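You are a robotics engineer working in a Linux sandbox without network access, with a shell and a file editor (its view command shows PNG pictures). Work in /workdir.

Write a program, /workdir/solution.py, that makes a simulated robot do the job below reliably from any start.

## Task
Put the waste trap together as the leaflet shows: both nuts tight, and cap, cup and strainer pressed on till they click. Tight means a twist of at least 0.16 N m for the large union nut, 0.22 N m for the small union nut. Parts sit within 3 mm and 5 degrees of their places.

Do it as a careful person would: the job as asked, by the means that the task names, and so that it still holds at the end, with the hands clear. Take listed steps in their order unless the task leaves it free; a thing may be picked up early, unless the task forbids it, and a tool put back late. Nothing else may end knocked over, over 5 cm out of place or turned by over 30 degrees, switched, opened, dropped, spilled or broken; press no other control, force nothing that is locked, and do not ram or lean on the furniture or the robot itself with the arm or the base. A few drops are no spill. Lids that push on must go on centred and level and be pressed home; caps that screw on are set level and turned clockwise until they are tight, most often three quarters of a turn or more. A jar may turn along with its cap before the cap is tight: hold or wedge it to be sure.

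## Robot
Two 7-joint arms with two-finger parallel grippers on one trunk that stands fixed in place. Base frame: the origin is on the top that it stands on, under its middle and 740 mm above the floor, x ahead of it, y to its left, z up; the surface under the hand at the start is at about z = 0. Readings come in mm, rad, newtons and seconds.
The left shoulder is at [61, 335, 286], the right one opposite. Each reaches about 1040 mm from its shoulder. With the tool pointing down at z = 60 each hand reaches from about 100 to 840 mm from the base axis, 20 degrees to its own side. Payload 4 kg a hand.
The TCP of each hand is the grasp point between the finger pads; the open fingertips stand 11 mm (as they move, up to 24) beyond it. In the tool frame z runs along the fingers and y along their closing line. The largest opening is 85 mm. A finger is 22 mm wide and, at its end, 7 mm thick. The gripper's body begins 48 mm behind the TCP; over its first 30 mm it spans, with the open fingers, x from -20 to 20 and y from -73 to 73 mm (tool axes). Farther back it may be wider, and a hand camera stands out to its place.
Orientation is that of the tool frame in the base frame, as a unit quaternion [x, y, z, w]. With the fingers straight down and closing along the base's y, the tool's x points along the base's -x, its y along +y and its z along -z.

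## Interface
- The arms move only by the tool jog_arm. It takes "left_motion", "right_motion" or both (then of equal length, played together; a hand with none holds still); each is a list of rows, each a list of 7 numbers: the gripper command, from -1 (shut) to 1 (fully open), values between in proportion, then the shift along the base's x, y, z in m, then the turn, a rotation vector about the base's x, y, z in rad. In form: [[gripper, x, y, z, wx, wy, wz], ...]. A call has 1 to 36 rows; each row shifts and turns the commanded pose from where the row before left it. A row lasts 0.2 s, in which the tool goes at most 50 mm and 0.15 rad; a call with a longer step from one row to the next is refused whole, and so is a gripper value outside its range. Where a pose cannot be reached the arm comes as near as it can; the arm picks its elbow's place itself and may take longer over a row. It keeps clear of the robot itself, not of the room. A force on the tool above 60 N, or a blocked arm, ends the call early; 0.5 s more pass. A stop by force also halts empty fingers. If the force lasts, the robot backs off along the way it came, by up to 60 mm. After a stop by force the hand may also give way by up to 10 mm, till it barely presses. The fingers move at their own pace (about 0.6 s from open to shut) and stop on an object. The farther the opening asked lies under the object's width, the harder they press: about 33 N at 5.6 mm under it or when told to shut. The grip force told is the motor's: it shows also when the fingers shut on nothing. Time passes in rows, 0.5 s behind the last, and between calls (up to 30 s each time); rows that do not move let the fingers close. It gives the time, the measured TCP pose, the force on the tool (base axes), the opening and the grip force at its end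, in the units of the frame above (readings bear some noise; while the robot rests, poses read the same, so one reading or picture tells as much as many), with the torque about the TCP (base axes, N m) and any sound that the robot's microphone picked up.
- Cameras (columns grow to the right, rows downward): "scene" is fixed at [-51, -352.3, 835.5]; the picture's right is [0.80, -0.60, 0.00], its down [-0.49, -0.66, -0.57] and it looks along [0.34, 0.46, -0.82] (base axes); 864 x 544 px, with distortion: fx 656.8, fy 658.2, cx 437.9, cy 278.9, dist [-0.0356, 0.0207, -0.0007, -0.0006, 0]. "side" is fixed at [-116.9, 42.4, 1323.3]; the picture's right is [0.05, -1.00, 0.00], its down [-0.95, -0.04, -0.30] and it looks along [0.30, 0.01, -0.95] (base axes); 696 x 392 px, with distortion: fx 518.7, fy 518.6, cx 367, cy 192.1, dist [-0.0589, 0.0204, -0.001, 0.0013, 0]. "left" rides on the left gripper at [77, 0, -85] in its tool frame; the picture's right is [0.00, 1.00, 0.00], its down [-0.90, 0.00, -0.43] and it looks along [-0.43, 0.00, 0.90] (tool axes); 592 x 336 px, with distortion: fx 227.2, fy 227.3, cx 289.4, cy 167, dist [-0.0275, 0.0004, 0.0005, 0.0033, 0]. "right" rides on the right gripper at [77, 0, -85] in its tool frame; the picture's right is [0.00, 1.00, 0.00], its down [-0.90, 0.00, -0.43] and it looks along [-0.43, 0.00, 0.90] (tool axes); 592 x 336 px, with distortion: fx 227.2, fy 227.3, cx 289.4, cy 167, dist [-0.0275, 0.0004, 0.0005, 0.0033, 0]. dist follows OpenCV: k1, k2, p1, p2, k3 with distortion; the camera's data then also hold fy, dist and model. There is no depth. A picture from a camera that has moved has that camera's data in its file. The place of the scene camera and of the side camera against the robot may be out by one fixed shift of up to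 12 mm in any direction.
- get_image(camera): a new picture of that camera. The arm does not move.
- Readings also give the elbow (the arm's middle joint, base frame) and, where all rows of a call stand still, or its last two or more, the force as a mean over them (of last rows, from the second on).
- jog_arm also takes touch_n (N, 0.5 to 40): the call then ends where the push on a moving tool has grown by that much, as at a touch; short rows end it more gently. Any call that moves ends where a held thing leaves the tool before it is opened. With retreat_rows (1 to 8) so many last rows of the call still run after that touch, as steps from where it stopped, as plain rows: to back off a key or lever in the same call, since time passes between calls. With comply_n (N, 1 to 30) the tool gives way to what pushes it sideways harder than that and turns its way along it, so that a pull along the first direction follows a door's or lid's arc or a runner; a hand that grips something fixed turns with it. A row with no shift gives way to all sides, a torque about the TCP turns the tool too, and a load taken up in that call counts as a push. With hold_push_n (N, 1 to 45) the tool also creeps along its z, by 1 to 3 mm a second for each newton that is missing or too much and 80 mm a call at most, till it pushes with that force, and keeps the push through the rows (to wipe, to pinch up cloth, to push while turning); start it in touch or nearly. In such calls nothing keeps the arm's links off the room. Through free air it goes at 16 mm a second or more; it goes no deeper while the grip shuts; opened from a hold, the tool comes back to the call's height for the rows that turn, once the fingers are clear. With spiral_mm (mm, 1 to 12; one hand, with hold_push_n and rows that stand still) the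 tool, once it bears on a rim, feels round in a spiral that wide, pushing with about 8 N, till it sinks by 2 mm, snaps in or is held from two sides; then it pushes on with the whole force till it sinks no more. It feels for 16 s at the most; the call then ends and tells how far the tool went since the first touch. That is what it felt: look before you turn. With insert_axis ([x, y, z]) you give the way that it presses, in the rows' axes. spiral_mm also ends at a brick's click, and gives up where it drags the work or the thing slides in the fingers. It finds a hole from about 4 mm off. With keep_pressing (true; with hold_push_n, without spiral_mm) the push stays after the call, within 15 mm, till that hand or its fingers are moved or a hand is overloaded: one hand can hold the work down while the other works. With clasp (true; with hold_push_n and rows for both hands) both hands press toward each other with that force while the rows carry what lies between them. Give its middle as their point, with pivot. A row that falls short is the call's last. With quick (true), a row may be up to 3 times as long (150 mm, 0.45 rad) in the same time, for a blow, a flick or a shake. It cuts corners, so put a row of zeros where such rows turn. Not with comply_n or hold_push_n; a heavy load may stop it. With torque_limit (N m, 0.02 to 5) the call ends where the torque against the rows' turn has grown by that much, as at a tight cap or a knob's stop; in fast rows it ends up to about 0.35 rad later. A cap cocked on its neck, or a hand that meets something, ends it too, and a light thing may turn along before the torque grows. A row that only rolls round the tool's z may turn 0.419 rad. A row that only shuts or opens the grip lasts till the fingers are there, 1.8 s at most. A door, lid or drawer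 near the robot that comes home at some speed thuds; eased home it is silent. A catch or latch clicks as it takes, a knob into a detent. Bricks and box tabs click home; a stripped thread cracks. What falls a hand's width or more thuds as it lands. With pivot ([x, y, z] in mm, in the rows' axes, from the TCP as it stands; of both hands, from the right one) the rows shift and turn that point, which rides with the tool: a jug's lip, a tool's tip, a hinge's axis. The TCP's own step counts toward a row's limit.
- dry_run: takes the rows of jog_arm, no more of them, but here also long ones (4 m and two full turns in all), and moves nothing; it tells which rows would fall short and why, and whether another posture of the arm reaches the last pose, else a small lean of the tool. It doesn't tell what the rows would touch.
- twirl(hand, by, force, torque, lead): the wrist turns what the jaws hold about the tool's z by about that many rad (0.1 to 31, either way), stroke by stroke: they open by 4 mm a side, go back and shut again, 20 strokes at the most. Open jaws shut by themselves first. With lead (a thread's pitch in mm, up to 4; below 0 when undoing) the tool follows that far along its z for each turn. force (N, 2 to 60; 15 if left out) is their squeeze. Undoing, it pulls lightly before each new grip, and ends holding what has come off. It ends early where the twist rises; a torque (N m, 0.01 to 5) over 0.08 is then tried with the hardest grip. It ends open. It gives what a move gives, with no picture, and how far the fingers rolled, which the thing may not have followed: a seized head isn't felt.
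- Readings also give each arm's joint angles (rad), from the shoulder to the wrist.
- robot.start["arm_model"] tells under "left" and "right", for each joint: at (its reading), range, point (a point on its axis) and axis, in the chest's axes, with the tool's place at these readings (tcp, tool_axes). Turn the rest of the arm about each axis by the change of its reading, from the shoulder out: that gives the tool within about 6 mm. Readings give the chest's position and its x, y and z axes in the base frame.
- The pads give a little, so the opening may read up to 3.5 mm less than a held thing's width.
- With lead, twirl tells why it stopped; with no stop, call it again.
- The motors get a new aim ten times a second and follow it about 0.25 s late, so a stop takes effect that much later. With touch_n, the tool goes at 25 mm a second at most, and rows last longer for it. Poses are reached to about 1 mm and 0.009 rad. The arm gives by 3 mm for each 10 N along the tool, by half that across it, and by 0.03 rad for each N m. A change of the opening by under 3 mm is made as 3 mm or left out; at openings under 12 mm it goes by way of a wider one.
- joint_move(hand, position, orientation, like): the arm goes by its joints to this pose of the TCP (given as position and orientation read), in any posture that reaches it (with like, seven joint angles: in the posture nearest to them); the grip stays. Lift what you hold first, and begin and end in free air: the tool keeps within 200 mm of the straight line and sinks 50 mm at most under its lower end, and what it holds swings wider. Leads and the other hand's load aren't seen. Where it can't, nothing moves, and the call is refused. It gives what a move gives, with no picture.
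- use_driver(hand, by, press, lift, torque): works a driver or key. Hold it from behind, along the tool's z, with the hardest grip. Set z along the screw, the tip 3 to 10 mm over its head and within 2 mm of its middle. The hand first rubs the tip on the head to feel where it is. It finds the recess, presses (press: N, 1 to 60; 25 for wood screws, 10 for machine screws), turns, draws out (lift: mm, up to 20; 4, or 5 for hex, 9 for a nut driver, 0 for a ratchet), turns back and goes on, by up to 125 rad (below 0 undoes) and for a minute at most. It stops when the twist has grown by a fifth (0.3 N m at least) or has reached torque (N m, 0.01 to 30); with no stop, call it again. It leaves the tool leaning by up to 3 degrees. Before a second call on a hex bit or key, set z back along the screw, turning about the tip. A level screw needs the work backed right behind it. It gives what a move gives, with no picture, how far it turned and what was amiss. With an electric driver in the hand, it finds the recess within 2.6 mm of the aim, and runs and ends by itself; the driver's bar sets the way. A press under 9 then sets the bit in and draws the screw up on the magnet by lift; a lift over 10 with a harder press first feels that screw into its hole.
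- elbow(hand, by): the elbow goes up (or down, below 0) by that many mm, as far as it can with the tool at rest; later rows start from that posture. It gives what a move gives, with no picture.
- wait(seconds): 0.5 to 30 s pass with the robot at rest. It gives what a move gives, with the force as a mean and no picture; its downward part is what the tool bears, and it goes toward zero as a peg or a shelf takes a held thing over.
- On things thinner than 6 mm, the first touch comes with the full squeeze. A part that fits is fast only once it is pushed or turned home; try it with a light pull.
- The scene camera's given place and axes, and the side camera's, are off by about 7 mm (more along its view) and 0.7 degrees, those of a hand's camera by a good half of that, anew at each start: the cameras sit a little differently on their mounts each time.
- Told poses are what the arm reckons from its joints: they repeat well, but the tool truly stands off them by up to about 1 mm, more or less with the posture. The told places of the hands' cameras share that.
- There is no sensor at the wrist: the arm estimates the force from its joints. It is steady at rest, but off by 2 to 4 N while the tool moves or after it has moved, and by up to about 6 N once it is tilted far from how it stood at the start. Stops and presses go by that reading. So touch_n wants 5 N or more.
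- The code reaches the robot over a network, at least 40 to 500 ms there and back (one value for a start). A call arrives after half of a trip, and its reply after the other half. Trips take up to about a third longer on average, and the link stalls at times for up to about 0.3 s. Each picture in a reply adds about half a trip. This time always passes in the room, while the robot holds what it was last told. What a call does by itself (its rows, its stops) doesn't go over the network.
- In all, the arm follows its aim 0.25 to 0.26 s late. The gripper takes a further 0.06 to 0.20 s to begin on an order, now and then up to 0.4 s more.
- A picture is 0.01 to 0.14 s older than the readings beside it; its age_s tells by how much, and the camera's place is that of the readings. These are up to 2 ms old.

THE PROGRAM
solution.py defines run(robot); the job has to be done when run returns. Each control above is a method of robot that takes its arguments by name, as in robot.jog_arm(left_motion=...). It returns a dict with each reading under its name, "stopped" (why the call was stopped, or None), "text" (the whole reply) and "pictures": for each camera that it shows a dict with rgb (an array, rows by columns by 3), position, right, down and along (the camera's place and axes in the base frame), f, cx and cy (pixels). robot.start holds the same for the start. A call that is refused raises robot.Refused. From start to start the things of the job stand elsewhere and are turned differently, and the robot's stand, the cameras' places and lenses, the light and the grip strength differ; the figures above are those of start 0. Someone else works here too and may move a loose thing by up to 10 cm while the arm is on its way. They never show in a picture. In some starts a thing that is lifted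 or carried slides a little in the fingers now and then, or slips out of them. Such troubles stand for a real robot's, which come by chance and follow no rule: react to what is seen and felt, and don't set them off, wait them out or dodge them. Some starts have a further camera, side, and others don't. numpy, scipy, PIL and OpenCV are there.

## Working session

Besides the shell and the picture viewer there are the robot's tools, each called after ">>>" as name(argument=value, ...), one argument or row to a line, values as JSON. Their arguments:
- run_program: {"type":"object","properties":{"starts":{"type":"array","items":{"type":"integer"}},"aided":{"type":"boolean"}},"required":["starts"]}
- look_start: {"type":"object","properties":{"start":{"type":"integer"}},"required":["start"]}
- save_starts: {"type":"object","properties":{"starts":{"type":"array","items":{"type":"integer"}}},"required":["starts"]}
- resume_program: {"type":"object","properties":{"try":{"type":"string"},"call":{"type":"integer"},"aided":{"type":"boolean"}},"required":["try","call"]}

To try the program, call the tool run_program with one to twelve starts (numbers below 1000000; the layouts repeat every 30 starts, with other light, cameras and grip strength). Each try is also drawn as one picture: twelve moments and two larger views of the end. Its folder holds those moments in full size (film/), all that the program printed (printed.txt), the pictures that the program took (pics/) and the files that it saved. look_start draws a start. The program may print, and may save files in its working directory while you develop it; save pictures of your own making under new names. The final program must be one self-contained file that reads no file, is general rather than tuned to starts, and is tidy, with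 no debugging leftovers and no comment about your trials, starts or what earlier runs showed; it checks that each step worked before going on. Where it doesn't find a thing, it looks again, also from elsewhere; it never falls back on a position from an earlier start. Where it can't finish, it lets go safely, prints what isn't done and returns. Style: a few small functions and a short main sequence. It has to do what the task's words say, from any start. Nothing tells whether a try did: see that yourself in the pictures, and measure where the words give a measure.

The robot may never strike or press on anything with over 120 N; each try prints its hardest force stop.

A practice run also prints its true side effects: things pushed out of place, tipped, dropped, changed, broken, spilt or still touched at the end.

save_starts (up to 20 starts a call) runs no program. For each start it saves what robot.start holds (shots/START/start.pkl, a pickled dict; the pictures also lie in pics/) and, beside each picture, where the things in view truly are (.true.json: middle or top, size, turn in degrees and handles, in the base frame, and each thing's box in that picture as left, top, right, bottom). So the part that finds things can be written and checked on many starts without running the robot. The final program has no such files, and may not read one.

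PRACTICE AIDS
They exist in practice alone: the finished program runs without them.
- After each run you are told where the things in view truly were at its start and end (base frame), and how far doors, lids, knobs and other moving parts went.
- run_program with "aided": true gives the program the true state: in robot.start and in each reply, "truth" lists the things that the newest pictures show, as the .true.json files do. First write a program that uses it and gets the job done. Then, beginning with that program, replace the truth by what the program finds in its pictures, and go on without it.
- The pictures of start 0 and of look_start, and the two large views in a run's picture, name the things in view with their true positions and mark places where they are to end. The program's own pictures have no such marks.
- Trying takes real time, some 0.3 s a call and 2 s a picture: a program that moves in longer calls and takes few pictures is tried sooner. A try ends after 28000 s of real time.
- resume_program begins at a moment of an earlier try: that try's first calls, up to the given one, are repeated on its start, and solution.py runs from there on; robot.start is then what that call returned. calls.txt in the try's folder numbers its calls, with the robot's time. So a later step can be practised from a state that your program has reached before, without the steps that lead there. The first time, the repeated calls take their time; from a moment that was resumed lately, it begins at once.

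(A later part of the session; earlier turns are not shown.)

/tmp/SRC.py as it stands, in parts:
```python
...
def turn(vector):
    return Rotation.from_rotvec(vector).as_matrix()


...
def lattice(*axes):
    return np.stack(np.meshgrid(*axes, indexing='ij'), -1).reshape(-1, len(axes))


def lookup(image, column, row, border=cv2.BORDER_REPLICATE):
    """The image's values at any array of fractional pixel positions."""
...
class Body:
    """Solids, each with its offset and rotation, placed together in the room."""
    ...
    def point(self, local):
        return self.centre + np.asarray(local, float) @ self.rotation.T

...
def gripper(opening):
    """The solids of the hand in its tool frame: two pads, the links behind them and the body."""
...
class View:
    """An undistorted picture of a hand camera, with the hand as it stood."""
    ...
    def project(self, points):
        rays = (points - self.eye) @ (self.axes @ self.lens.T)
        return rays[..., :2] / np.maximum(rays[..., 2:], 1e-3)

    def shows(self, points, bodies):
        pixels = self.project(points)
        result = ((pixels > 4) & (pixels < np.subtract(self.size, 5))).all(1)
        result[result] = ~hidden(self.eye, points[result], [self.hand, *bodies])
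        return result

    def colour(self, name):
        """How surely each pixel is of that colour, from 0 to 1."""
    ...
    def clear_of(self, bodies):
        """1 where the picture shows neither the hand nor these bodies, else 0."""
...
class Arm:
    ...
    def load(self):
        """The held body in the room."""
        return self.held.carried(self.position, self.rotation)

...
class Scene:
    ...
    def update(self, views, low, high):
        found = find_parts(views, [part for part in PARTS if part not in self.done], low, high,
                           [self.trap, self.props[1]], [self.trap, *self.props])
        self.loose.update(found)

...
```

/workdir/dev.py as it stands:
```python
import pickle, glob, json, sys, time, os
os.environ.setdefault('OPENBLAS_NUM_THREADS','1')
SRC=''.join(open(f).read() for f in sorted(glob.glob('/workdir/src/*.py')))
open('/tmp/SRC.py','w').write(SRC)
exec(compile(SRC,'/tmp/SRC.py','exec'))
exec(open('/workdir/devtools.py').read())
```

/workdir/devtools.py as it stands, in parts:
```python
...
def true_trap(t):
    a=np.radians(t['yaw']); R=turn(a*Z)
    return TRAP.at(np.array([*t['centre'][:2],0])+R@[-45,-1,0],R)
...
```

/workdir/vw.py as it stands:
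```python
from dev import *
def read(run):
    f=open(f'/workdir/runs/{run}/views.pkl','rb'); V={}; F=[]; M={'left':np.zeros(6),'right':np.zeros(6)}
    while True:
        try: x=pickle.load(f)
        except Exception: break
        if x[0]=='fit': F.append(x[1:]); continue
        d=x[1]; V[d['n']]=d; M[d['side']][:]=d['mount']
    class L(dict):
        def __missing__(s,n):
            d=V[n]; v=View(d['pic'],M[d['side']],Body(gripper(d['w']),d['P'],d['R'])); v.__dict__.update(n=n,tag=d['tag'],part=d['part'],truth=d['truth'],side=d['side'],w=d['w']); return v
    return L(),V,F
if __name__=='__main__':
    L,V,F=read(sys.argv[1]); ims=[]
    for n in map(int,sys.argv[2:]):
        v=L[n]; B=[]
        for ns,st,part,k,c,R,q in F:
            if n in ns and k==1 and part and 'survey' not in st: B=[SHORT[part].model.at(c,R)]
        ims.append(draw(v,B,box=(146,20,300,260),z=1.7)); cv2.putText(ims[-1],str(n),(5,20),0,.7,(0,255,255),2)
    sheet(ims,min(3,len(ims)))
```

>>> run_program(
  starts=[240,241,244,246,248,250,252,255,257,258,262,268],
  aided=true,
)

```text
start 240: the program ran to its end; ended at 951 s after 344 calls; force stops 0; side effects: none; picture: runs/052_start240/film.png
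truly, at the start (base frame, mm): bottle trap middle [276.0, 46.0, 61.0], turned 95.0 degrees; tail pipe middle [408.0, 142.0, 51.0], turned 115.0 degrees; hose tail middle [438.0, 7.0, 39.0], turned -130.0 degrees; large sealing ring middle [290.0, 240.0, 13.0], turned -90.0 degrees; small sealing ring middle [402.0, -148.0, 13.0], turned -175.0 degrees; sink gasket middle [255.0, 315.0, 19.0], turned -90.0 degrees; large union nut middle [215.0, 240.0, 22.0], turned -90.0 degrees; small union nut middle [167.0, -90.0, 22.0], turned -18.0 degrees; blanking cap middle [251.0, -172.0, 17.0], turned 20.0 degrees; waste cup middle [401.0, 358.0, 32.0], turned 136.0 degrees; sink strainer middle [318.0, -174.0, 27.0], turned -174.0 degrees; waste trap leaflet middle [565.0, 80.0, 133.0], turned -90.0 degrees; green work board middle [295.0, 80.0, 12.0], turned -90.0 degrees
truly, at the end (base frame, mm): bottle trap middle [276.0, 46.0, 61.0], turned 94.0 degrees; tail pipe middle [281.0, 1.0, 131.0], turned 117.0 degrees; hose tail middle [273.0, 101.0, 127.0], turned -102.0 degrees; large sealing ring middle [281.0, 1.0, 118.0], turned -100.0 degrees; small sealing ring middle [273.0, 101.0, 117.0], turned -169.0 degrees; sink gasket middle [281.0, 1.0, 203.0], turned -106.0 degrees; large union nut middle [281.0, 1.0, 113.0], turned -103.0 degrees; small union nut middle [273.0, 101.0, 112.0], turned 32.0 degrees; blanking cap middle [273.0, 101.0, 160.0], turned 35.0 degrees; waste cup middle [281.0, 1.0, 179.0], turned 76.0 degrees; sink strainer middle [281.0, 1.0, 209.0], turned -143.0 degrees; tea towel middle [499.0, 754.0, 19.0], its own corners [[497.0, 874.0, 1.0], [452.0, 782.0, 1.0], [536.0, 627.0, 1.0], [449.0, 702.0, 21.0]], 20% lying open
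not done: []
sim 951.2 real 2011 cpu 183 views 96

start 241: the program ran to its end; ended at 855 s after 329 calls; force stops 0; side effects: none; picture: runs/052_start241/film.png
truly, at the start (base frame, mm): bottle trap middle [257.0, 34.0, 61.0], turned -84.0 degrees; tail pipe middle [398.0, 129.0, 51.0], turned 76.0 degrees; hose tail middle [428.0, -139.0, 47.0], turned -144.0 degrees; large sealing ring middle [313.0, 218.0, 13.0], turned -87.0 degrees; small sealing ring middle [295.0, -229.0, 10.0], turned 3.0 degrees; sink gasket middle [275.0, 291.0, 19.0], turned -87.0 degrees; large union nut middle [238.0, 215.0, 22.0], turned -87.0 degrees; small union nut middle [210.0, -152.0, 22.0], turned 69.0 degrees; blanking cap middle [331.0, -118.0, 17.0], turned 62.0 degrees; waste cup middle [361.0, 328.0, 32.0], turned 105.0 degrees; sink strainer middle [472.0, -221.0, 23.0], turned 0.0 degrees; waste trap leaflet middle [615.0, 30.0, 133.0], turned -90.0 degrees; green work board middle [326.0, 59.0, 12.0], turned -87.0 degrees
truly, at the end (base frame, mm): bottle trap middle [262.0, 51.0, 61.0], turned -84.0 degrees; tail pipe middle [257.0, 96.0, 131.0], turned 90.0 degrees; hose tail middle [267.0, -4.0, 127.0], turned -113.0 degrees; large sealing ring middle [257.0, 96.0, 118.0], turned -89.0 degrees; small sealing ring middle [266.0, -3.0, 117.0], turned -47.0 degrees; sink gasket middle [257.0, 96.0, 203.0], turned -91.0 degrees; large union nut middle [257.0, 96.0, 113.0], turned -84.0 degrees; small union nut middle [267.0, -4.0, 112.0], turned 70.0 degrees; blanking cap middle [267.0, -4.0, 160.0], turned 62.0 degrees; waste cup middle [257.0, 96.0, 179.0], turned 61.0 degrees; sink strainer middle [257.0, 96.0, 209.0], turned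 61.0 degrees; tea towel middle [549.0, 704.0, 19.0], its own corners [[548.0, 824.0, 1.0], [502.0, 732.0, 1.0], [586.0, 577.0, 1.0], [499.0, 652.0, 21.0]], 20% lying open
not done: []
sim 855.3 real 1964 cpu 184 views 93

start 244: the program ran to its end; ended at 896 s after 356 calls; force stops 0; side effects: none; picture: runs/052_start244/film.png
truly, at the start (base frame, mm): bottle trap middle [223.0, -69.0, 61.0], turned -69.0 degrees; tail pipe middle [363.0, 16.0, 51.0], turned 147.0 degrees; hose tail middle [422.0, -11.0, 47.0], turned 108.0 degrees; large sealing ring middle [304.0, 93.0, 13.0], turned -153.0 degrees; small sealing ring middle [337.0, -338.0, 13.0], turned -18.0 degrees; sink gasket middle [255.0, 165.0, 19.0], turned -90.0 degrees; large union nut middle [156.0, 124.0, 20.0], turned 116.0 degrees; small union nut middle [185.0, -227.0, 22.0], turned 28.0 degrees; blanking cap middle [273.0, -294.0, 17.0], turned 158.0 degrees; waste cup middle [389.0, 185.0, 32.0], turned -52.0 degrees; sink strainer middle [405.0, -328.0, 27.0], turned -167.0 degrees; waste trap leaflet middle [561.0, -58.0, 133.0], turned -90.0 degrees; green work board middle [295.0, -70.0, 12.0], turned -90.0 degrees
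truly, at the end (base frame, mm): bottle trap middle [223.0, -69.0, 61.0], turned -70.0 degrees; tail pipe middle [207.0, -27.0, 131.0], turned 160.0 degrees; hose tail middle [240.0, -121.0, 127.0], turned 123.0 degrees; large sealing ring middle [207.0, -27.0, 118.0], turned -177.0 degrees; small sealing ring middle [240.0, -121.0, 118.0], turned -33.0 degrees; sink gasket middle [206.0, -27.0, 203.0], turned -92.0 degrees; large union nut middle [206.0, -27.0, 113.0], turned 138.0 degrees; small union nut middle [240.0, -121.0, 112.0], turned 32.0 degrees; blanking cap middle [240.0, -121.0, 160.0], turned 158.0 degrees; waste cup middle [206.0, -27.0, 179.0], turned -98.0 degrees; sink strainer middle [206.0, -27.0, 209.0], turned -106.0 degrees; tea towel middle [500.0, 604.0, 19.0], its own corners [[498.0, 724.0, 1.0], [452.0, 632.0, 1.0], [536.0, 477.0, 1.0], [449.0, 552.0, 21.0]], 20% lying open
not done: []
sim 896.3 real 1984 cpu 190 views 96

start 246: the program ran to its end; ended at 1034 s after 392 calls; force stops 0; side effects: none; picture: runs/052_start246/film.png
truly, at the start (base frame, mm): bottle trap middle [364.0, 100.0, 61.0], turned -178.0 degrees; tail pipe middle [412.0, 210.0, 51.0], turned -89.0 degrees; hose tail middle [459.0, 10.0, 47.0], turned -42.0 degrees; large sealing ring middle [370.0, -55.0, 13.0], turned 29.0 degrees; small sealing ring middle [266.0, -68.0, 13.0], turned 65.0 degrees; sink gasket middle [301.0, 283.0, 19.0], turned -89.0 degrees; large union nut middle [262.0, 207.0, 22.0], turned -89.0 degrees; small union nut middle [207.0, -158.0, 19.0], turned 101.0 degrees; blanking cap middle [314.0, -13.0, 17.0], turned -93.0 degrees; waste cup middle [429.0, 303.0, 32.0], turned -69.0 degrees; sink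 strainer middle [400.0, -195.0, 27.0], turned 170.0 degrees; waste trap leaflet middle [616.0, 31.0, 133.0], turned -89.0 degrees; green work board middle [345.0, 49.0, 12.0], turned -89.0 degrees
truly, at the end (base frame, mm): bottle trap middle [364.0, 100.0, 61.0], turned -178.0 degrees; tail pipe middle [409.0, 103.0, 131.0], turned -88.0 degrees; hose tail middle [309.0, 99.0, 127.0], turned -26.0 degrees; large sealing ring middle [410.0, 103.0, 118.0], turned 48.0 degrees; small sealing ring middle [309.0, 99.0, 117.0], turned 89.0 degrees; sink gasket middle [409.0, 103.0, 203.0], turned -107.0 degrees; large union nut middle [409.0, 103.0, 113.0], turned -91.0 degrees; small union nut middle [309.0, 99.0, 112.0], turned 126.0 degrees; blanking cap middle [309.0, 99.0, 160.0], turned -78.0 degrees; waste cup middle [409.0, 103.0, 179.0], turned -98.0 degrees; sink strainer middle [409.0, 103.0, 209.0], turned -160.0 degrees; tea towel middle [549.0, 704.0, 19.0], its own corners [[548.0, 824.0, 1.0], [502.0, 732.0, 1.0], [586.0, 577.0, 1.0], [499.0, 652.0, 21.0]], 20% lying open
large union nut: it does not lie as it was seen
small union nut: it slipped out of the fingers
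not done: []
sim 1034.3 real 2179 cpu 263 views 113

start 248: the program ran to its end; ended at 885 s after 334 calls; force stops 0; side effects: none; picture: runs/052_start248/film.png
truly, at the start (base frame, mm): bottle trap middle [300.0, 75.0, 61.0], turned 173.0 degrees; tail pipe middle [466.0, 250.0, 51.0], turned 131.0 degrees; hose tail middle [454.0, -22.0, 47.0], turned 45.0 degrees; large sealing ring middle [373.0, 243.0, 13.0], turned -89.0 degrees; small sealing ring middle [339.0, -52.0, 13.0], turned -146.0 degrees; sink gasket middle [303.0, 321.0, 19.0], turned -89.0 degrees; large union nut middle [265.0, 245.0, 22.0], turned -89.0 degrees; small union nut middle [367.0, -114.0, 22.0], turned 102.0 degrees; blanking cap middle [240.0, -128.0, 17.0], turned 37.0 degrees; waste cup middle [394.0, 410.0, 26.0], turned -57.0 degrees; sink strainer middle [412.0, -202.0, 24.0], turned 57.0 degrees; waste trap leaflet middle [611.0, 60.0, 133.0], turned -89.0 degrees; green work board middle [349.0, 87.0, 12.0], turned -89.0 degrees
truly, at the end (base frame, mm): bottle trap middle [300.0, 76.0, 61.0], turned 172.0 degrees; tail pipe middle [345.0, 71.0, 131.0], turned 131.0 degrees; hose tail middle [246.0, 85.0, 127.0], turned 75.0 degrees; large sealing ring middle [345.0, 71.0, 118.0], turned -117.0 degrees; small sealing ring middle [246.0, 85.0, 117.0], turned 29.0 degrees; sink gasket middle [344.0, 70.0, 203.0], turned -106.0 degrees; large union nut middle [345.0, 70.0, 113.0], turned -104.0 degrees; small union nut middle [246.0, 85.0, 112.0], turned 119.0 degrees; blanking cap middle [246.0, 85.0, 160.0], turned 51.0 degrees; waste cup middle [345.0, 70.0, 179.0], turned 72.0 degrees; sink strainer middle [345.0, 70.0, 209.0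], turned 146.0 degrees; tea towel middle [550.0, 754.0, 19.0], its own corners [[548.0, 874.0, 1.0], [502.0, 782.0, 1.0], [587.0, 627.0, 1.0], [499.0, 702.0, 21.0]], 20% lying open
not done: []
sim 885.3 real 1908 cpu 179 views 96

start 250: the program ran to its end; ended at 1150 s after 414 calls; force stops 0; side effects: trap seal large on the floor; picture: runs/052_start250/film.png
truly, at the start (base frame, mm): bottle trap middle [331.0, -13.0, 61.0], turned -12.0 degrees; tail pipe middle [513.0, 6.0, 42.0], turned -108.0 degrees; hose tail middle [466.0, -164.0, 47.0], turned -145.0 degrees; large sealing ring middle [263.0, 125.0, 13.0], turned -168.0 degrees; small sealing ring middle [221.0, -142.0, 13.0], turned 147.0 degrees; sink gasket middle [305.0, 265.0, 19.0], turned -90.0 degrees; large union nut middle [342.0, 157.0, 22.0], turned 106.0 degrees; small union nut middle [332.0, -263.0, 18.0], turned -173.0 degrees; blanking cap middle [325.0, -183.0, 17.0], turned -99.0 degrees; waste cup middle [457.0, 275.0, 32.0], turned -35.0 degrees; sink strainer middle [485.0, -252.0, 23.0], turned -174.0 degrees; green work board middle [345.0, 30.0, 12.0], turned -90.0 degrees; waste trap leaflet middle [615.0, 30.0, 133.0], turned -90.0 degrees
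truly, at the end (base frame, mm): bottle trap middle [332.0, -13.0, 61.0], turned -12.0 degrees; tail pipe middle [287.0, -4.0, 131.0], turned -159.0 degrees; hose tail middle [385.0, -26.0, 127.0], turned -131.0 degrees; large sealing ring middle [229.0, -1852.0, -719.0], turned -90.0 degrees; small sealing ring middle [385.0, -25.0, 117.0], turned -176.0 degrees; sink gasket middle [305.0, 265.0, 19.0], turned -90.0 degrees; large union nut middle [342.0, 157.0, 22.0], turned 106.0 degrees; small union nut middle [385.0, -26.0, 112.0], turned -92.0 degrees; blanking cap middle [385.0, -26.0, 160.0], turned -87.0 degrees; waste cup middle [457.0, 275.0, 32.0], turned -35.0 degrees; sink strainer middle [485.0, -252.0, 23.0], turned -174.0 degrees; tea towel middle [549.0, 704.0, 19.0], its own corners [[548.0, 824.0, 1.0], [502.0, 732.0, 1.0], [586.0, 577.0, 1.0], [499.0, 652.0, 21.0]], 20% lying open
large sealing ring: it does not lie as it was seen
large sealing ring: it slipped out of the fingers
large sealing ring: it is nowhere to be seen
large sealing ring: it is nowhere to be seen
large sealing ring: it is nowhere to be seen
large sealing ring: it is nowhere to be seen
large sealing ring: it is nowhere to be seen
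large sealing ring: it is nowhere to be seen
not done: ['blue', 'lnut', 'cup', 'gasket', 'strainer']
sim 1150.2 real 2518 cpu 591 views 163

start 252: the program ran to its end; ended at 819 s after 317 calls; force stops 0; side effects: none; picture: runs/052_start252/film.png
truly, at the start (base frame, mm): bottle trap middle [250.0, 8.0, 61.0], turned -12.0 degrees; tail pipe middle [404.0, 83.0, 51.0], turned 34.0 degrees; hose tail middle [401.0, -128.0, 47.0], turned 108.0 degrees; large sealing ring middle [290.0, 140.0, 13.0], turned -90.0 degrees; small sealing ring middle [237.0, -189.0, 13.0], turned -36.0 degrees; sink gasket middle [255.0, 215.0, 19.0], turned -90.0 degrees; large union nut middle [215.0, 140.0, 22.0], turned -90.0 degrees; small union nut middle [155.0, -174.0, 19.0], turned -55.0 degrees; blanking cap middle [328.0, -171.0, 17.0], turned 24.0 degrees; waste cup middle [405.0, 210.0, 32.0], turned -3.0 degrees; sink strainer middle [384.0, -273.0, 27.0], turned 148.0 degrees; waste trap leaflet middle [564.0, -69.0, 133.0], turned -91.0 degrees; green work board middle [295.0, -20.0, 12.0], turned -90.0 degrees
truly, at the end (base frame, mm): bottle trap middle [251.0, 8.0, 61.0], turned -12.0 degrees; tail pipe middle [207.0, 17.0, 131.0], turned 51.0 degrees; hose tail middle [304.0, -5.0, 127.0], turned 123.0 degrees; large sealing ring middle [206.0, 16.0, 118.0], turned -111.0 degrees; small sealing ring middle [304.0, -5.0, 117.0], turned -11.0 degrees; sink gasket middle [206.0, 16.0, 203.0], turned -89.0 degrees; large union nut middle [206.0, 17.0, 113.0], turned -89.0 degrees; small union nut middle [304.0, -5.0, 112.0], turned -48.0 degrees; blanking cap middle [304.0, -5.0, 160.0], turned 37.0 degrees; waste cup middle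 [206.0, 17.0, 179.0], turned -49.0 degrees; sink strainer middle [206.0, 17.0, 209.0], turned -151.0 degrees; tea towel middle [499.0, 654.0, 19.0], its own corners [[498.0, 774.0, 1.0], [452.0, 682.0, 1.0], [536.0, 527.0, 1.0], [449.0, 602.0, 21.0]], 20% lying open
not done: []
sim 818.8 real 1927 cpu 186 views 91

start 255: the program ran to its end; ended at 990 s after 363 calls; force stops 0; side effects: none; picture: runs/052_start255/film.png
truly, at the start (base frame, mm): bottle trap middle [249.0, -25.0, 61.0], turned 50.0 degrees; tail pipe middle [401.0, 109.0, 51.0], turned 86.0 degrees; hose tail middle [405.0, -206.0, 47.0], turned -125.0 degrees; large sealing ring middle [265.0, 134.0, 13.0], turned -94.0 degrees; small sealing ring middle [290.0, -180.0, 13.0], turned -90.0 degrees; sink gasket middle [255.0, 215.0, 19.0], turned -90.0 degrees; large union nut middle [161.0, 184.0, 21.0], turned -54.0 degrees; small union nut middle [326.0, -238.0, 22.0], turned 69.0 degrees; blanking cap middle [216.0, -230.0, 17.0], turned 102.0 degrees; waste cup middle [421.0, 203.0, 32.0], turned 101.0 degrees; sink strainer middle [386.0, -319.0, 23.0], turned -169.0 degrees; waste trap leaflet middle [565.0, -20.0, 133.0], turned -90.0 degrees; green work board middle [295.0, -20.0, 12.0], turned -90.0 degrees
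truly, at the end (base frame, mm): bottle trap middle [250.0, -26.0, 61.0], turned 50.0 degrees; tail pipe middle [222.0, -60.0, 131.0], turned 83.0 degrees; hose tail middle [286.0, 16.0, 127.0], turned -95.0 degrees; large sealing ring middle [222.0, -61.0, 118.0], turned -118.0 degrees; small sealing ring middle [286.0, 15.0, 117.0], turned -50.0 degrees; sink gasket middle [221.0, -61.0, 203.0], turned 88.0 degrees; large union nut middle [221.0, -60.0, 113.0], turned -77.0 degrees; small union nut middle [286.0, 16.0, 112.0], turned 76.0 degrees; blanking cap middle [286.0, 16.0, 160.0], turned 116.0 degrees; waste cup middle [221.0, -60.0, 179.0], turned 56.0 degrees; sink strainer middle [221.0, -60.0, 209.0], turned -60.0 degrees; tea towel middle [500.0, 654.0, 19.0], its own corners [[498.0, 774.0, 1.0], [452.0, 682.0, 1.0], [537.0, 527.0, 1.0], [449.0, 602.0, 21.0]], 20% lying open
large union nut: it slipped out of the fingers
sink gasket: it slipped out of the fingers
not done: []
sim 990.3 real 2052 cpu 235 views 108

start 257: the program ran to its end; ended at 942 s after 339 calls; force stops 0; side effects: none; picture: runs/052_start257/film.png
truly, at the start (base frame, mm): bottle trap middle [341.0, -67.0, 61.0], turned -89.0 degrees; tail pipe middle [457.0, 113.0, 51.0], turned 177.0 degrees; hose tail middle [433.0, -257.0, 47.0], turned 53.0 degrees; large sealing ring middle [343.0, 100.0, 13.0], turned -113.0 degrees; small sealing ring middle [420.0, -370.0, 5.0], turned -81.0 degrees; sink gasket middle [298.0, 168.0, 19.0], turned -89.0 degrees; large union nut middle [201.0, 128.0, 20.0], turned 48.0 degrees; small union nut middle [294.0, -212.0, 22.0], turned -18.0 degrees; blanking cap middle [287.0, -367.0, 13.0], turned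 9.0 degrees; waste cup middle [408.0, 206.0, 32.0], turned 23.0 degrees; sink strainer middle [357.0, -298.0, 27.0], turned -169.0 degrees; waste trap leaflet middle [615.0, -75.0, 133.0], turned -91.0 degrees; green work board middle [340.0, -67.0, 12.0], turned -89.0 degrees
truly, at the end (base frame, mm): bottle trap middle [342.0, -67.0, 61.0], turned -89.0 degrees; tail pipe middle [340.0, -22.0, 131.0], turned 177.0 degrees; hose tail middle [341.0, -121.0, 127.0], turned 86.0 degrees; large sealing ring middle [339.0, -22.0, 118.0], turned -136.0 degrees; small sealing ring middle [342.0, -121.0, 117.0], turned -120.0 degrees; sink gasket middle [340.0, -22.0, 203.0], turned -107.0 degrees; large union nut middle [340.0, -22.0, 113.0], turned -11.0 degrees; small union nut middle [341.0, -122.0, 112.0], turned -14.0 degrees; blanking cap middle [341.0, -122.0, 160.0], turned -71.0 degrees; waste cup middle [340.0, -22.0, 179.0], turned 9.0 degrees; sink strainer middle [340.0, -22.0, 209.0], turned -124.0 degrees; tea towel middle [550.0, 604.0, 19.0], its own corners [[548.0, 724.0, 1.0], [502.0, 632.0, 1.0], [587.0, 477.0, 1.0], [499.0, 552.0, 21.0]], 20% lying open
not done: []
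sim 942.4 real 2051 cpu 190 views 95

start 258: the program ran to its end; ended at 858 s after 312 calls; force stops 0; side effects: none; picture: runs/052_start258/film.png
truly, at the start (base frame, mm): bottle trap middle [346.0, 130.0, 61.0], turned -90.0 degrees; tail pipe middle [452.0, 237.0, 51.0], turned -72.0 degrees; hose tail middle [466.0, -67.0, 47.0], turned 42.0 degrees; large sealing ring middle [378.0, 366.0, 13.0], turned 60.0 degrees; small sealing ring middle [321.0, -159.0, 9.0], turned 103.0 degrees; sink gasket middle [305.0, 365.0, 19.0], turned -90.0 degrees; large union nut middle [241.0, 22.0, 22.0], turned 180.0 degrees; small union nut middle [235.0, -63.0, 22.0], turned 19.0 degrees; blanking cap middle [324.0, -112.0, 17.0], turned 100.0 degrees; waste cup middle [469.0, 376.0, 32.0], turned -96.0 degrees; sink strainer middle [429.0, -139.0, 27.0], turned 44.0 degrees; green work board middle [345.0, 130.0, 12.0], turned -90.0 degrees; waste trap leaflet middle [615.0, 130.0, 133.0], turned -90.0 degrees
truly, at the end (base frame, mm): bottle trap middle [346.0, 130.0, 61.0], turned -90.0 degrees; tail pipe middle [345.0, 175.0, 131.0], turned -72.0 degrees; hose tail middle [345.0, 75.0, 127.0], turned 71.0 degrees; large sealing ring middle [345.0, 175.0, 118.0], turned 23.0 degrees; small sealing ring middle [345.0, 75.0, 117.0], turned 95.0 degrees; sink gasket middle [345.0, 175.0, 203.0], turned -93.0 degrees; large union nut middle [345.0, 175.0, 113.0], turned -149.0 degrees; small union nut middle [345.0, 75.0, 112.0], turned 8.0 degrees; blanking cap middle [345.0, 75.0, 160.0], turned 116.0 degrees; waste cup middle [345.0, 175.0, 179.0], turned -125.0 degrees; sink strainer middle [345.0, 175.0, 209.0], turned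 73.0 degrees; tea towel middle [549.0, 804.0, 19.0], its own corners [[547.0, 924.0, 1.0], [502.0, 832.0, 1.0], [586.0, 677.0, 1.0], [499.0, 752.0, 21.0]], 20% lying open
not done: []
sim 857.7 real 1882 cpu 176 views 90

start 262: the program ran to its end; ended at 58 s after 22 calls; force stops 0; side effects: trap leaflet is still touched; picture: runs/052_start262/film.png
truly, at the start (base frame, mm): bottle trap middle [339.0, 45.0, 61.0], turned -89.0 degrees; tail pipe middle [443.0, 83.0, 51.0], turned 96.0 degrees; hose tail middle [417.0, -147.0, 47.0], turned 57.0 degrees; large sealing ring middle [358.0, 184.0, 13.0], turned 105.0 degrees; small sealing ring middle [246.0, -79.0, 13.0], turned 7.0 degrees; sink gasket middle [293.0, 279.0, 19.0], turned -89.0 degrees; large union nut middle [255.0, 203.0, 22.0], turned -89.0 degrees; small union nut middle [234.0, -158.0, 22.0], turned 28.0 degrees; blanking cap middle [472.0, -236.0, 13.0], turned 108.0 degrees; waste cup middle [396.0, 304.0, 32.0], turned 79.0 degrees; sink strainer middle [381.0, -244.0, 24.0], turned 24.0 degrees; waste trap leaflet middle [611.0, 14.0, 133.0], turned -90.0 degrees; green work board middle [338.0, 45.0, 12.0], turned -89.0 degrees
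truly, at the end (base frame, mm): bottle trap middle [339.0, 45.0, 61.0], turned -89.0 degrees; tail pipe middle [443.0, 83.0, 51.0], turned 96.0 degrees; hose tail middle [417.0, -147.0, 47.0], turned 57.0 degrees; large sealing ring middle [358.0, 184.0, 13.0], turned 105.0 degrees; small sealing ring middle [246.0, -79.0, 13.0], turned 7.0 degrees; sink gasket middle [293.0, 279.0, 19.0], turned -89.0 degrees; large union nut middle [255.0, 203.0, 22.0], turned -89.0 degrees; small union nut middle [234.0, -158.0, 22.0], turned 28.0 degrees; blanking cap middle [472.0, -236.0, 13.0], turned 108.0 degrees; waste cup middle [396.0, 304.0, 32.0], turned 79.0 degrees; sink strainer middle [381.0, -244.0, 24.0], turned 24.0 degrees; waste trap leaflet middle [646.0, 7.0, 133.0], turned -91.0 degrees; green work board middle [338.0, 45.0, 12.0], turned -89.0 degrees
Traceback (most recent call last):
  File "<string>", line 78, in run
  File "solution.py", line 7, in experiment
    scene.survey()
    ~~~~~~~~~~~~^^
  File "<string>", line 37, in g
  File "SRC.py", line 1001, in survey
    self.calibrate(views)
    ~~~~~~~~~~~~~~^^^^^^^
  File "<string>", line 37, in g
  File "SRC.py", line 993, in calibrate
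    raise Mishap('the trap does not show clearly')
<run_path>.Mishap: the trap does not show clearly

sim 57.6 real 104 cpu 15 views 10

start 268: the program ran to its end; ended at 1035 s after 350 calls; force stops 0; side effects: none; picture: runs/052_start268/film.png
truly, at the start (base frame, mm): bottle trap middle [382.0, 109.0, 61.0], turned 3.0 degrees; tail pipe middle [463.0, 220.0, 51.0], turned 100.0 degrees; hose tail middle [430.0, 6.0, 47.0], turned -119.0 degrees; large sealing ring middle [285.0, -30.0, 13.0], turned 28.0 degrees; small sealing ring middle [404.0, -159.0, 13.0], turned -15.0 degrees; sink gasket middle [305.0, 315.0, 19.0], turned -90.0 degrees; large union nut middle [223.0, 270.0, 22.0], turned 100.0 degrees; small union nut middle [366.0, -47.0, 22.0], turned 92.0 degrees; blanking cap middle [352.0, -217.0, 9.0], turned -19.0 degrees; waste cup middle [399.0, 390.0, 26.0], turned 163.0 degrees; sink strainer middle [484.0, -144.0, 25.0], turned -4.0 degrees; waste trap leaflet middle [615.0, 80.0, 133.0], turned -90.0 degrees; green work board middle [345.0, 80.0, 12.0], turned -90.0 degrees
truly, at the end (base frame, mm): bottle trap middle [381.0, 105.0, 61.0], turned 3.0 degrees; tail pipe middle [336.0, 102.0, 131.0], turned 115.0 degrees; hose tail middle [435.0, 107.0, 127.0], turned -106.0 degrees; large sealing ring middle [335.0, 103.0, 117.0], turned 48.0 degrees; small sealing ring middle [435.0, 107.0, 117.0], turned 29.0 degrees; sink gasket middle [336.0, 102.0, 203.0], turned -109.0 degrees; large union nut middle [336.0, 102.0, 112.0], turned 40.0 degrees; small union nut middle [436.0, 106.0, 112.0], turned 83.0 degrees; blanking cap middle [436.0, 106.0, 160.0], turned 25.0 degrees; waste cup middle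 [336.0, 102.0, 179.0], turned 68.0 degrees; sink strainer middle [336.0, 102.0, 209.0], turned 25.0 degrees; tea towel middle [550.0, 754.0, 19.0], its own corners [[548.0, 874.0, 1.0], [502.0, 782.0, 1.0], [587.0, 627.0, 1.0], [499.0, 702.0, 21.0]], 20% lying open
blanking cap: it slipped out of the fingers
not done: []
sim 1035.3 real 2201 cpu 230 views 101
```

```bash
cd /workdir; ./lg 052_start262 0 100 200 | head -50; echo; ./sm 052_start250 blue 22 220; echo; grep -E "view" runs/052_start241/log.txt | sed "s/.*view \([0-9]*\).*('trap', array(\(.*\)), \(.*\))/\1 \2 \3/" | grep "\[" | awk '{k=$2 $3 $4; if(k!=p) print; p=k}' | head
```

```text
 3.5 . l [330. 610.1 309.9] f [-0.1 -1. 0.1] mz -0.04 w 85.2 0.1 q3 0.1 q7 1.8 
 7.9 . r [ 329.5 -609.7 309.8] f [ 0.7 -0.7 -0.2] mz -0.02 w 85.2 0.0 q3 0.0 q7 1.8 
 7.9 > survey [call 2]
 13.1 . l [306.3 59.4 210.4] f [-0.6 -0.3 0.8] mz 0.07 w 85.2 0.1 q3 -0.8 q7 2.0 
 13.1 view 0 T[337.2, 90. , 0. ] -89.0
 16.6 . l [327.4 339.5 209.7] f [ 0.4 -0.5 -1.1] mz 0.07 w 85.2 0.0 q3 -0.5 q7 2.5 
 16.6 view 1 T[337.2, 90. , 0. ] -89.0
 20.2 . l [349.7 56.4 210. ] f [1.8 0.5 0.3] mz 0.22 w 85.2 0.0 q3 0.1 q7 0.8 
 20.2 view 2 T[337.2, 90. , 0. ] -89.0
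 24.3 . l [424.9 113.1 210.3] f [-0.1 -0.6 0.8] mz 0.18 w 85.2 0.1 q3 0.4 q7 -0.2 
 24.3 view 3 T[337.2, 90. , 0. ] -89.0
 27.3 . l [407.4 284.1 209.3] f [-0.2 -0.3 0.1] mz 0.08 w 85.2 0.1 q3 0.6 q7 -0.3 
 27.3 view 4 T[337.2, 90. , 0. ] -89.0
 31.0 . l [349.7 302.8 210.2] f [1.1 0.3 0.5] mz 0.18 w 85.2 0.0 q3 0.8 q7 -1.5 
 31.0 view 5 T[337.2, 90. , 0. ] -89.0
 31.0 > calibrate [call 14]
 42.2 . l [487.8 20.6 158.1] f [ 2.1 0.4 -1.7] mz 0.11 w 85.2 0.2 q3 0.4 q7 -0.9 
 42.2 view 6 T[337.2, 90. , 0. ] -89.0
 47.1 . l [538.7 15.3 158.3] f [1. 0.6 0.4] mz 0.13 w 85.2 0.1 q3 -0.1 q7 0.9 
 47.1 view 7 T[337.2, 90. , 0. ] -89.0
 52.0 . l [613.2 22.6 152.7] f [-1.3 1.1 1.4] mz 0.15 w 85.2 0.1 q3 -0.2 q7 1.9 
 52.0 view 8 T[337.2, 90. , 0. ] -89.0
 57.6 . l [586.9 108.2 149.9] f [-0.7 -0.9 3.4] mz 0.14 w 85.5 0.4 q3 -0.5 q7 1.3 
 57.6 view 9 T[337.2, 90. , 0. ] -89.0
 57.6 refine v[6, 7, 8, 9] solids 7 <[541.7 51. 0. ] t0.0> d[2.7 0.6 0. ] rot[ 0. 0. -0.2] q 0.10 [ 0.61 -0.05 -2.96 -0.02 -0.05 0.3 ]
 57.6 refine v[6, 7, 8, 9] solids 7 <[543.2 53.3 0. ] t0.0> d[1.5 2.3 0. ] rot[0. 0. 0.6] q 0.11 [ 5.43 -2.15 -4.24 0.33 -0.24 0.61]
 57.6 ! calibrate the trap does not show clearly
 57.6 ! survey the trap does not show clearly
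 57.6 Traceback (most recent call last):
 File "<string>", line 78, in run
 File "solution.py", line 7, in experiment
 scene.survey()
 ~~~~~~~~~~~~^^
 File "<string>", line 37, in g
 File "SRC.py", line 1001, in survey
 self.calibrate(views)
 ~~~~~~~~~~~~~~^^^^^^^
 File "<string>", line 37, in g
 File "SRC.py", line 993, in calibrate
 raise Mishap('the trap does not show clearly')
<run_path>.Mishap: the trap does not show clearly


 270.8 < offset (131.43, -105.00, 0.00)
 270.8 < plan_grasp G(right [267. 142.1 36.7] slant 0 open 24 span 8.2 h 4 cost 4.3 [ 1.16 0.81 1.58 0. 0.75 -1.72])
 285.8 view 41 ([272.0, 120.0, 13.0], 0)
 291.8 view 42 ([338.0, 84.0, 13.0], 0)
 291.8 ! confirm it does not lie as it was seen
 295.7 > search [262.7 126.3 12.5] [call 120]
 317.2 < find_parts {blue:<[338.1 83.9 12.5] t0.0>, lnut:<[342.1 157.7 21.5] t0.0>, gasket:<[304.9 265.9 18.5] t0.0>}
 317.2 < offset (101.38, -105.00, 0.00)
 317.2 < plan_grasp G(right [323.9 92.1 36.7] slant 0 open 24 span 8.2 h 4 cost 2.7 [ 1.02 0.78 1.65 0. 0.71 -0.03])
 353.8 < plan_grasp G(right [323.8 92.1 36.7] slant 0 open 24 span 8.2 h 4 cost 2.5 [ 1.02 0.78 1.65 -0. 0.71 -0.03])
 368.1 view 52 ([300.0, -40.0, 201.0], 3)
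 369.7 > hook_on blue [call 144]
 370.5 . r [272.6 5.2 222.7] f [ 0.7 -1.2 0.5] mz -0.09 w 0.0 26.4 ['heard: thud', 'row 1: the held thing left the tool; SYNC']
 370.5 ! hook_on it slipped out of the fingers
 371.4 . r [272.7 5.2 222.7] f [ 0.5 -1.3 0.7] mz -0.1 w 9.9 0.0 ['heard: thud']
 373.2 . r [272.9 4.7 252.8] f [-0.3 0.2 -2. ] mz -0.27 w 9.9 0.2 ['heard: thud, thud']
 373.2 > inspect blue [call 147]
 374.9 view 53 ([229.0, -1831.0, -719.0], 90)
 379.1 view 54 ([229.0, -1852.0, -719.0], 90)
 386.7 > search [272.6 5.2 222.7] [call 153]
 419.4 < find_parts {lnut:<[342.1 157.7 21.5] t0.0>}
 419.4 > survey [-14.2 -35.9 44.5] [call 165]

0 [251.3,  78.6,   0. ] -84.0
76 [256.3,  95.6,   0. ] -84.0
```

```bash
cd /workdir; grep -n "view 7[3-6] " runs/052_start241/log.txt | cut -c1-130; n=$(grep -n "view 75 " runs/052_start241/log.txt | cut -d: -f1); sed -n "$n,$((n+22))p" runs/052_start241/log.txt | sed 's/  */ /g' | cut -c1-170; cat > t35.py <<'E'
from vw import *
from PIL import Image
L,V,F=read('052_start262')
ims=[]
for n in (0,2,3,4):
    v=L[n]; c=(np.dstack([v.colour('neutral'),v.colour('green'),v.colour('neutral')])*255).astype(np.uint8); ims.append(np.hstack([v.rgb,c]))
Image.fromarray(np.vstack(ims)).save('v/b.png')
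E
python t35.py
```

```text
534: 666.2     view 73 ([361.0, 328.0, 32.0], 0) ('trap', array([251.3,  78.6,   0. ]), -84.0)
547: 670.9     view 74 ([361.0, 328.0, 32.0], 0) ('trap', array([251.3,  78.6,   0. ]), -84.0)
557: 681.7      view 75 ([220.0, 54.0, 219.0], 0) ('trap', array([251.3,  78.6,   0. ]), -84.0)
581: 701.0     view 76 ([257.0, 96.0, 179.0], 0) ('trap', array([256.3,  95.6,   0. ]), -84.0)
 681.7 view 75 ([220.0, 54.0, 219.0], 0) ('trap', array([251.3, 78.6, 0. ]), -84.0)
 681.7 refine v[75] solids 1 <[217.3 53.3 219. ] t1.4> d[-0.3 -1.3 0.7] rot[ 0.3 1.2 -0. ] q 0.48 
 681.7 refine v[75] solids 1 <[217.5 53.2 219.2] t1.2> d[-0.1 -1.4 0.9] rot[ 0.3 1.1 -0. ] q 0.48 
 681.7 > track_trap [call 251]
 681.7 refine v[75] solids 14 <[250.1 77.7 0. ] t0.0> d[0.3 0.3 0. ] rot[0. 0. 0.2] q 0.57 
 681.7 > track_top pipe [call 251]
 681.7 refine v[75] solids 1 <[249.6 78.1 130.5] t0.0> d[-0.4 0.4 0. ] rot[0. 0. 0.] q 0.73 
 683.9 . l [250.8 79.7 245. ] f [-0.9 -0.8 0.9] mz 0.04 w 57.4 37.6 q3 0.2 q7 -0.6 
 683.9 > lower cup [call 252]
 686.6 . l [250.2 79.2 207.4] f [-0.3 0.3 1.7] mz 0.1 w 57.4 38.0 q3 0.2 q7 -0.6 ["stopped in row 9 (left hand): the force on the tool changed by as much as was asked; th
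 687.6 . l [250.3 79.3 207.4] f [0.1 0.6 0.9] mz 0.11 w 68.5 0.1 q3 0.2 q7 -0.6 
 689.6 . l [249.8 79.6 237.3] f [ 0.4 -0.6 -0.8] mz -0.11 w 68.5 0.1 q3 0.2 q7 -0.6 
 689.6 < put_on True
 689.6 > press cup [call 255]
 689.6 < offset (0.38, 2.29, 0.02)
 690.9 . l [250.2 78.2 255.2] f [0.7 0.8 0. ] mz -0.1 w 32.5 0.1 q3 0.2 q7 -0.6 
 693.1 . l [250.5 77.9 227.7] f [ 0.5 -0.3 3.5] mz 0.07 w 32.5 0.3 q3 0.2 q7 -0.6 ["stopped in row 6 (left hand): the force on the tool changed by as much as was asked; t
 693.9 . l [250. 77.9 227.6] f [ 0.7 -1.2 5.2] mz 0.04 w 32.5 0.3 q3 0.2 q7 -0.6 
 697.0 . l [249.5 73.7 209.9] f [-0.9 -9.3 9.4] mz 0.15 w 36.3 5.7 q3 0.2 q7 -0.6 ['heard: snap']
 698.3 . l [250.2 83.1 250.8] f [ 0.1 -0.4 -0.7] mz -0.15 w 31.9 0.4 q3 0.2 q7 -0.6 
 699.3 . l [248.9 77.4 254.4] f [0.2 0.4 0.2] mz -0.17 w 31.9 0.1 q3 0.2 q7 -0.6 
 699.3 < press True
 699.3 > inspect cup [call 261]
```

View /workdir/v/b.png

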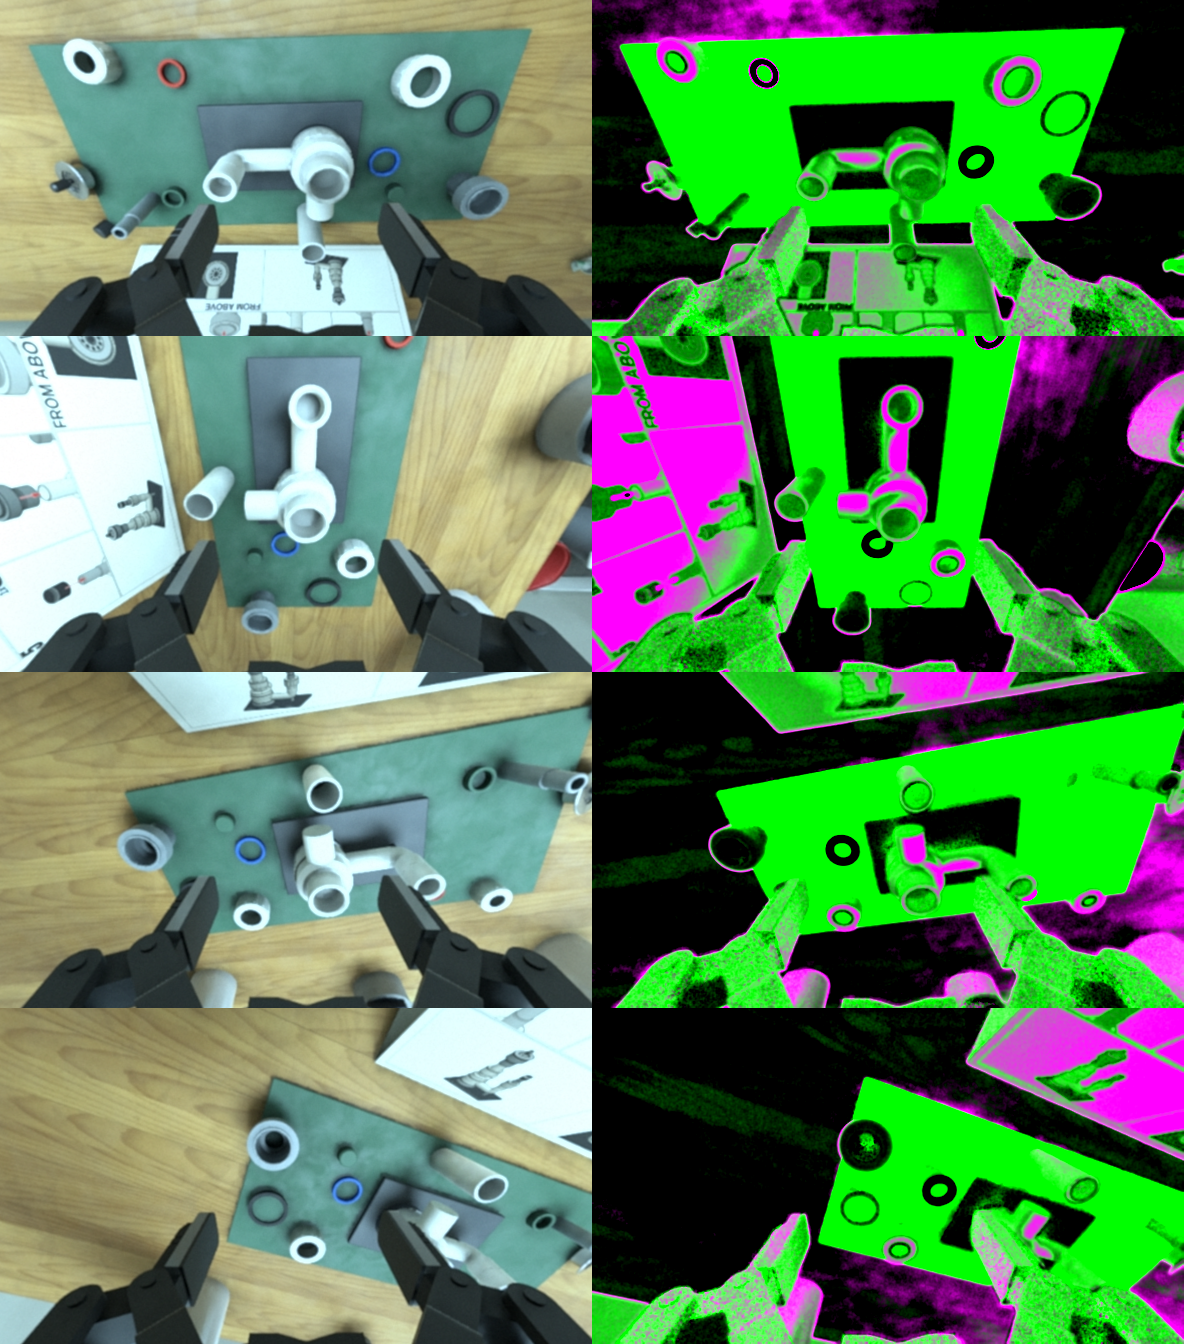

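```bash
cd /workdir; ls shots | wc -l; cat > t36.py <<'E'
from vw import *
import sys
def first_views(run,n=16):
    f=open(f'/workdir/runs/{run}/views.pkl','rb'); out=[]
    while len(out)<n:
        try: x=pickle.load(f)
        except Exception: break
        if x[0]=='view': out.append(x[1])
    return out
def chroma(c):
    l=np.log(c+8); return np.stack([l[...,0]-l[...,1],l[...,2]-l[...,1]],-1)
if __name__=='__main__':
  R=[]
  for run in sorted(os.path.basename(r) for r in glob.glob('runs/04[3-9]*')+glob.glob('runs/05*') if os.path.exists(r+'/views.pkl')):
    D=first_views(run)
    if len(D)<10 or D[0]['tag'][-1:]!=['survey']: continue
    T={}
    for d in D: T.update(d['truth'])
    if 'bottle trap' not in T: continue
    trap=true_trap(T['bottle trap']); b=T['green work board']; board=BOARD.at((*b['centre'][:2],0),turn(np.radians(b['yaw']+90)*Z))
    for side in 'left','right':
        acc={k:[] for k in('finger','white','plate','board','wood')}
        for d in D:
            if d['side']!=side or 'calibrate' in d['tag']: continue
            v=View(d['pic'],np.zeros(6),Body(gripper(d['w']),d['P'],d['R']))
            hand=cv2.erode(1-v.clear_of([]),np.ones((19,19)))>0; acc['finger'].append(v.smooth[hand])
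            def take(k,P,occ):
                P=P[v.shows(P,occ)]
                if len(P): acc[k].append(lookup(v.smooth,*v.project(P).T))
            take('white',trap.point(np.vstack([32.5*CIRCLE+z*Z for z in(35,50,65)]+[[[x,0,73] for x in range(40,80,3)]])),[trap])
            take('plate',trap.point(lattice(np.arange(-40,135,10.),[-50,-45,45,50],[16.5])),[trap])
            take('board',board.point(lattice(np.arange(-110,111,20.),np.arange(-260,261,20.),[8.5])),[trap])
            take('wood',board.point(lattice(np.arange(-150,151,20.),[-400,-360,360,400],[.5])),[trap])
        if not acc['finger']: continue
        row=[]
        for k in acc:
            c=np.vstack(acc[k]); ok=c.max(1)<235; row+= [*np.median(chroma(c[ok]),0),np.median(c[:,1])]
        R.append((run,side,row))
  pickle.dump(R,open('/tmp/casts.pkl','wb'))
  A=np.array([r[2] for r in R]); names=['finger','white','plate','board','wood']; print(len(A))
  for i,k in enumerate(names):
    x=A[:,3*i:3*i+3]; print(k,'mean',x.mean(0),'sd',x.std(0),'min',x.min(0),'max',x.max(0))
  for i,k in enumerate(names):
    print(k,[ (kk,[ (round(np.polyfit(A[:,3*i+c],A[:,3*j+c],1)[0],2),round(np.std(A[:,3*j+c]-np.polyval(np.polyfit(A[:,3*i+c],A[:,3*j+c],1),A[:,3*i+c])),3)) for c in(0,1)]) for j,kk in enumerate(names) if kk!=k])
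  for r in R:
    if '262' in r[0]: print(r[:2],np.round(r[2],2))
E
python t36.py
```

```text
30
143
finger mean [ 0.1  -0.17 40.63] sd [0.04 0.04 5.16] min [-0.18 -0.26 23.37] max [ 0.18  0.   63.29]
white mean [  0.04  -0.12 141.16] sd [ 0.04  0.04 24.57] min [-0.21 -0.24 95.58] max [  0.12   0.03 213.4 ]
plate mean [ 0.02 -0.04 89.93] sd [ 0.04  0.04 14.31] min [-0.24 -0.12 50.94] max [  0.09   0.1  134.34]
board mean [ -0.21  -0.21 121.04] sd [ 0.04  0.04 11.72] min [-0.46 -0.29 81.54] max [ -0.13  -0.06 156.55]
wood mean [  0.28  -0.47 146.15] sd [ 0.04  0.05 21.38] min [  0.03  -0.58 100.63] max [  0.36  -0.35 207.53]
finger [('white', [(0.84, 0.01), (0.79, 0.028)]), ('plate', [(0.87, 0.01), (0.86, 0.009)]), ('board', [(0.79, 0.018), (0.93, 0.009)]), ('wood', [(0.75, 0.019), (0.73, 0.039)])]
white [('finger', [(1.09, 0.012), (0.7, 0.026)]), ('plate', [(1.02, 0.005), (0.71, 0.019)]), ('board', [(0.98, 0.011), (0.68, 0.025)]), ('wood', [(0.94, 0.013), (0.93, 0.029)])]
plate [('finger', [(1.07, 0.011), (1.07, 0.011)]), ('white', [(0.97, 0.005), (1.0, 0.022)]), ('board', [(0.97, 0.01), (1.04, 0.009)]), ('wood', [(0.93, 0.012), (0.99, 0.034)])]
board [('finger', [(0.97, 0.02), (1.01, 0.009)]), ('white', [(0.93, 0.011), (0.83, 0.028)]), ('plate', [(0.96, 0.01), (0.91, 0.008)]), ('wood', [(0.95, 0.008), (0.73, 0.04)])]
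wood [('finger', [(0.97, 0.021), (0.48, 0.032)]), ('white', [(0.93, 0.013), (0.69, 0.025)]), ('plate', [(0.96, 0.012), (0.53, 0.024)]), ('board', [(1.0, 0.008), (0.45, 0.031)])]
('052_start262', 'left') [ -0.18   0.    48.41  -0.21   0.03 153.41  -0.24   0.1  124.01  -0.46  -0.06 145.4    0.03  -0.35 159.02]
```

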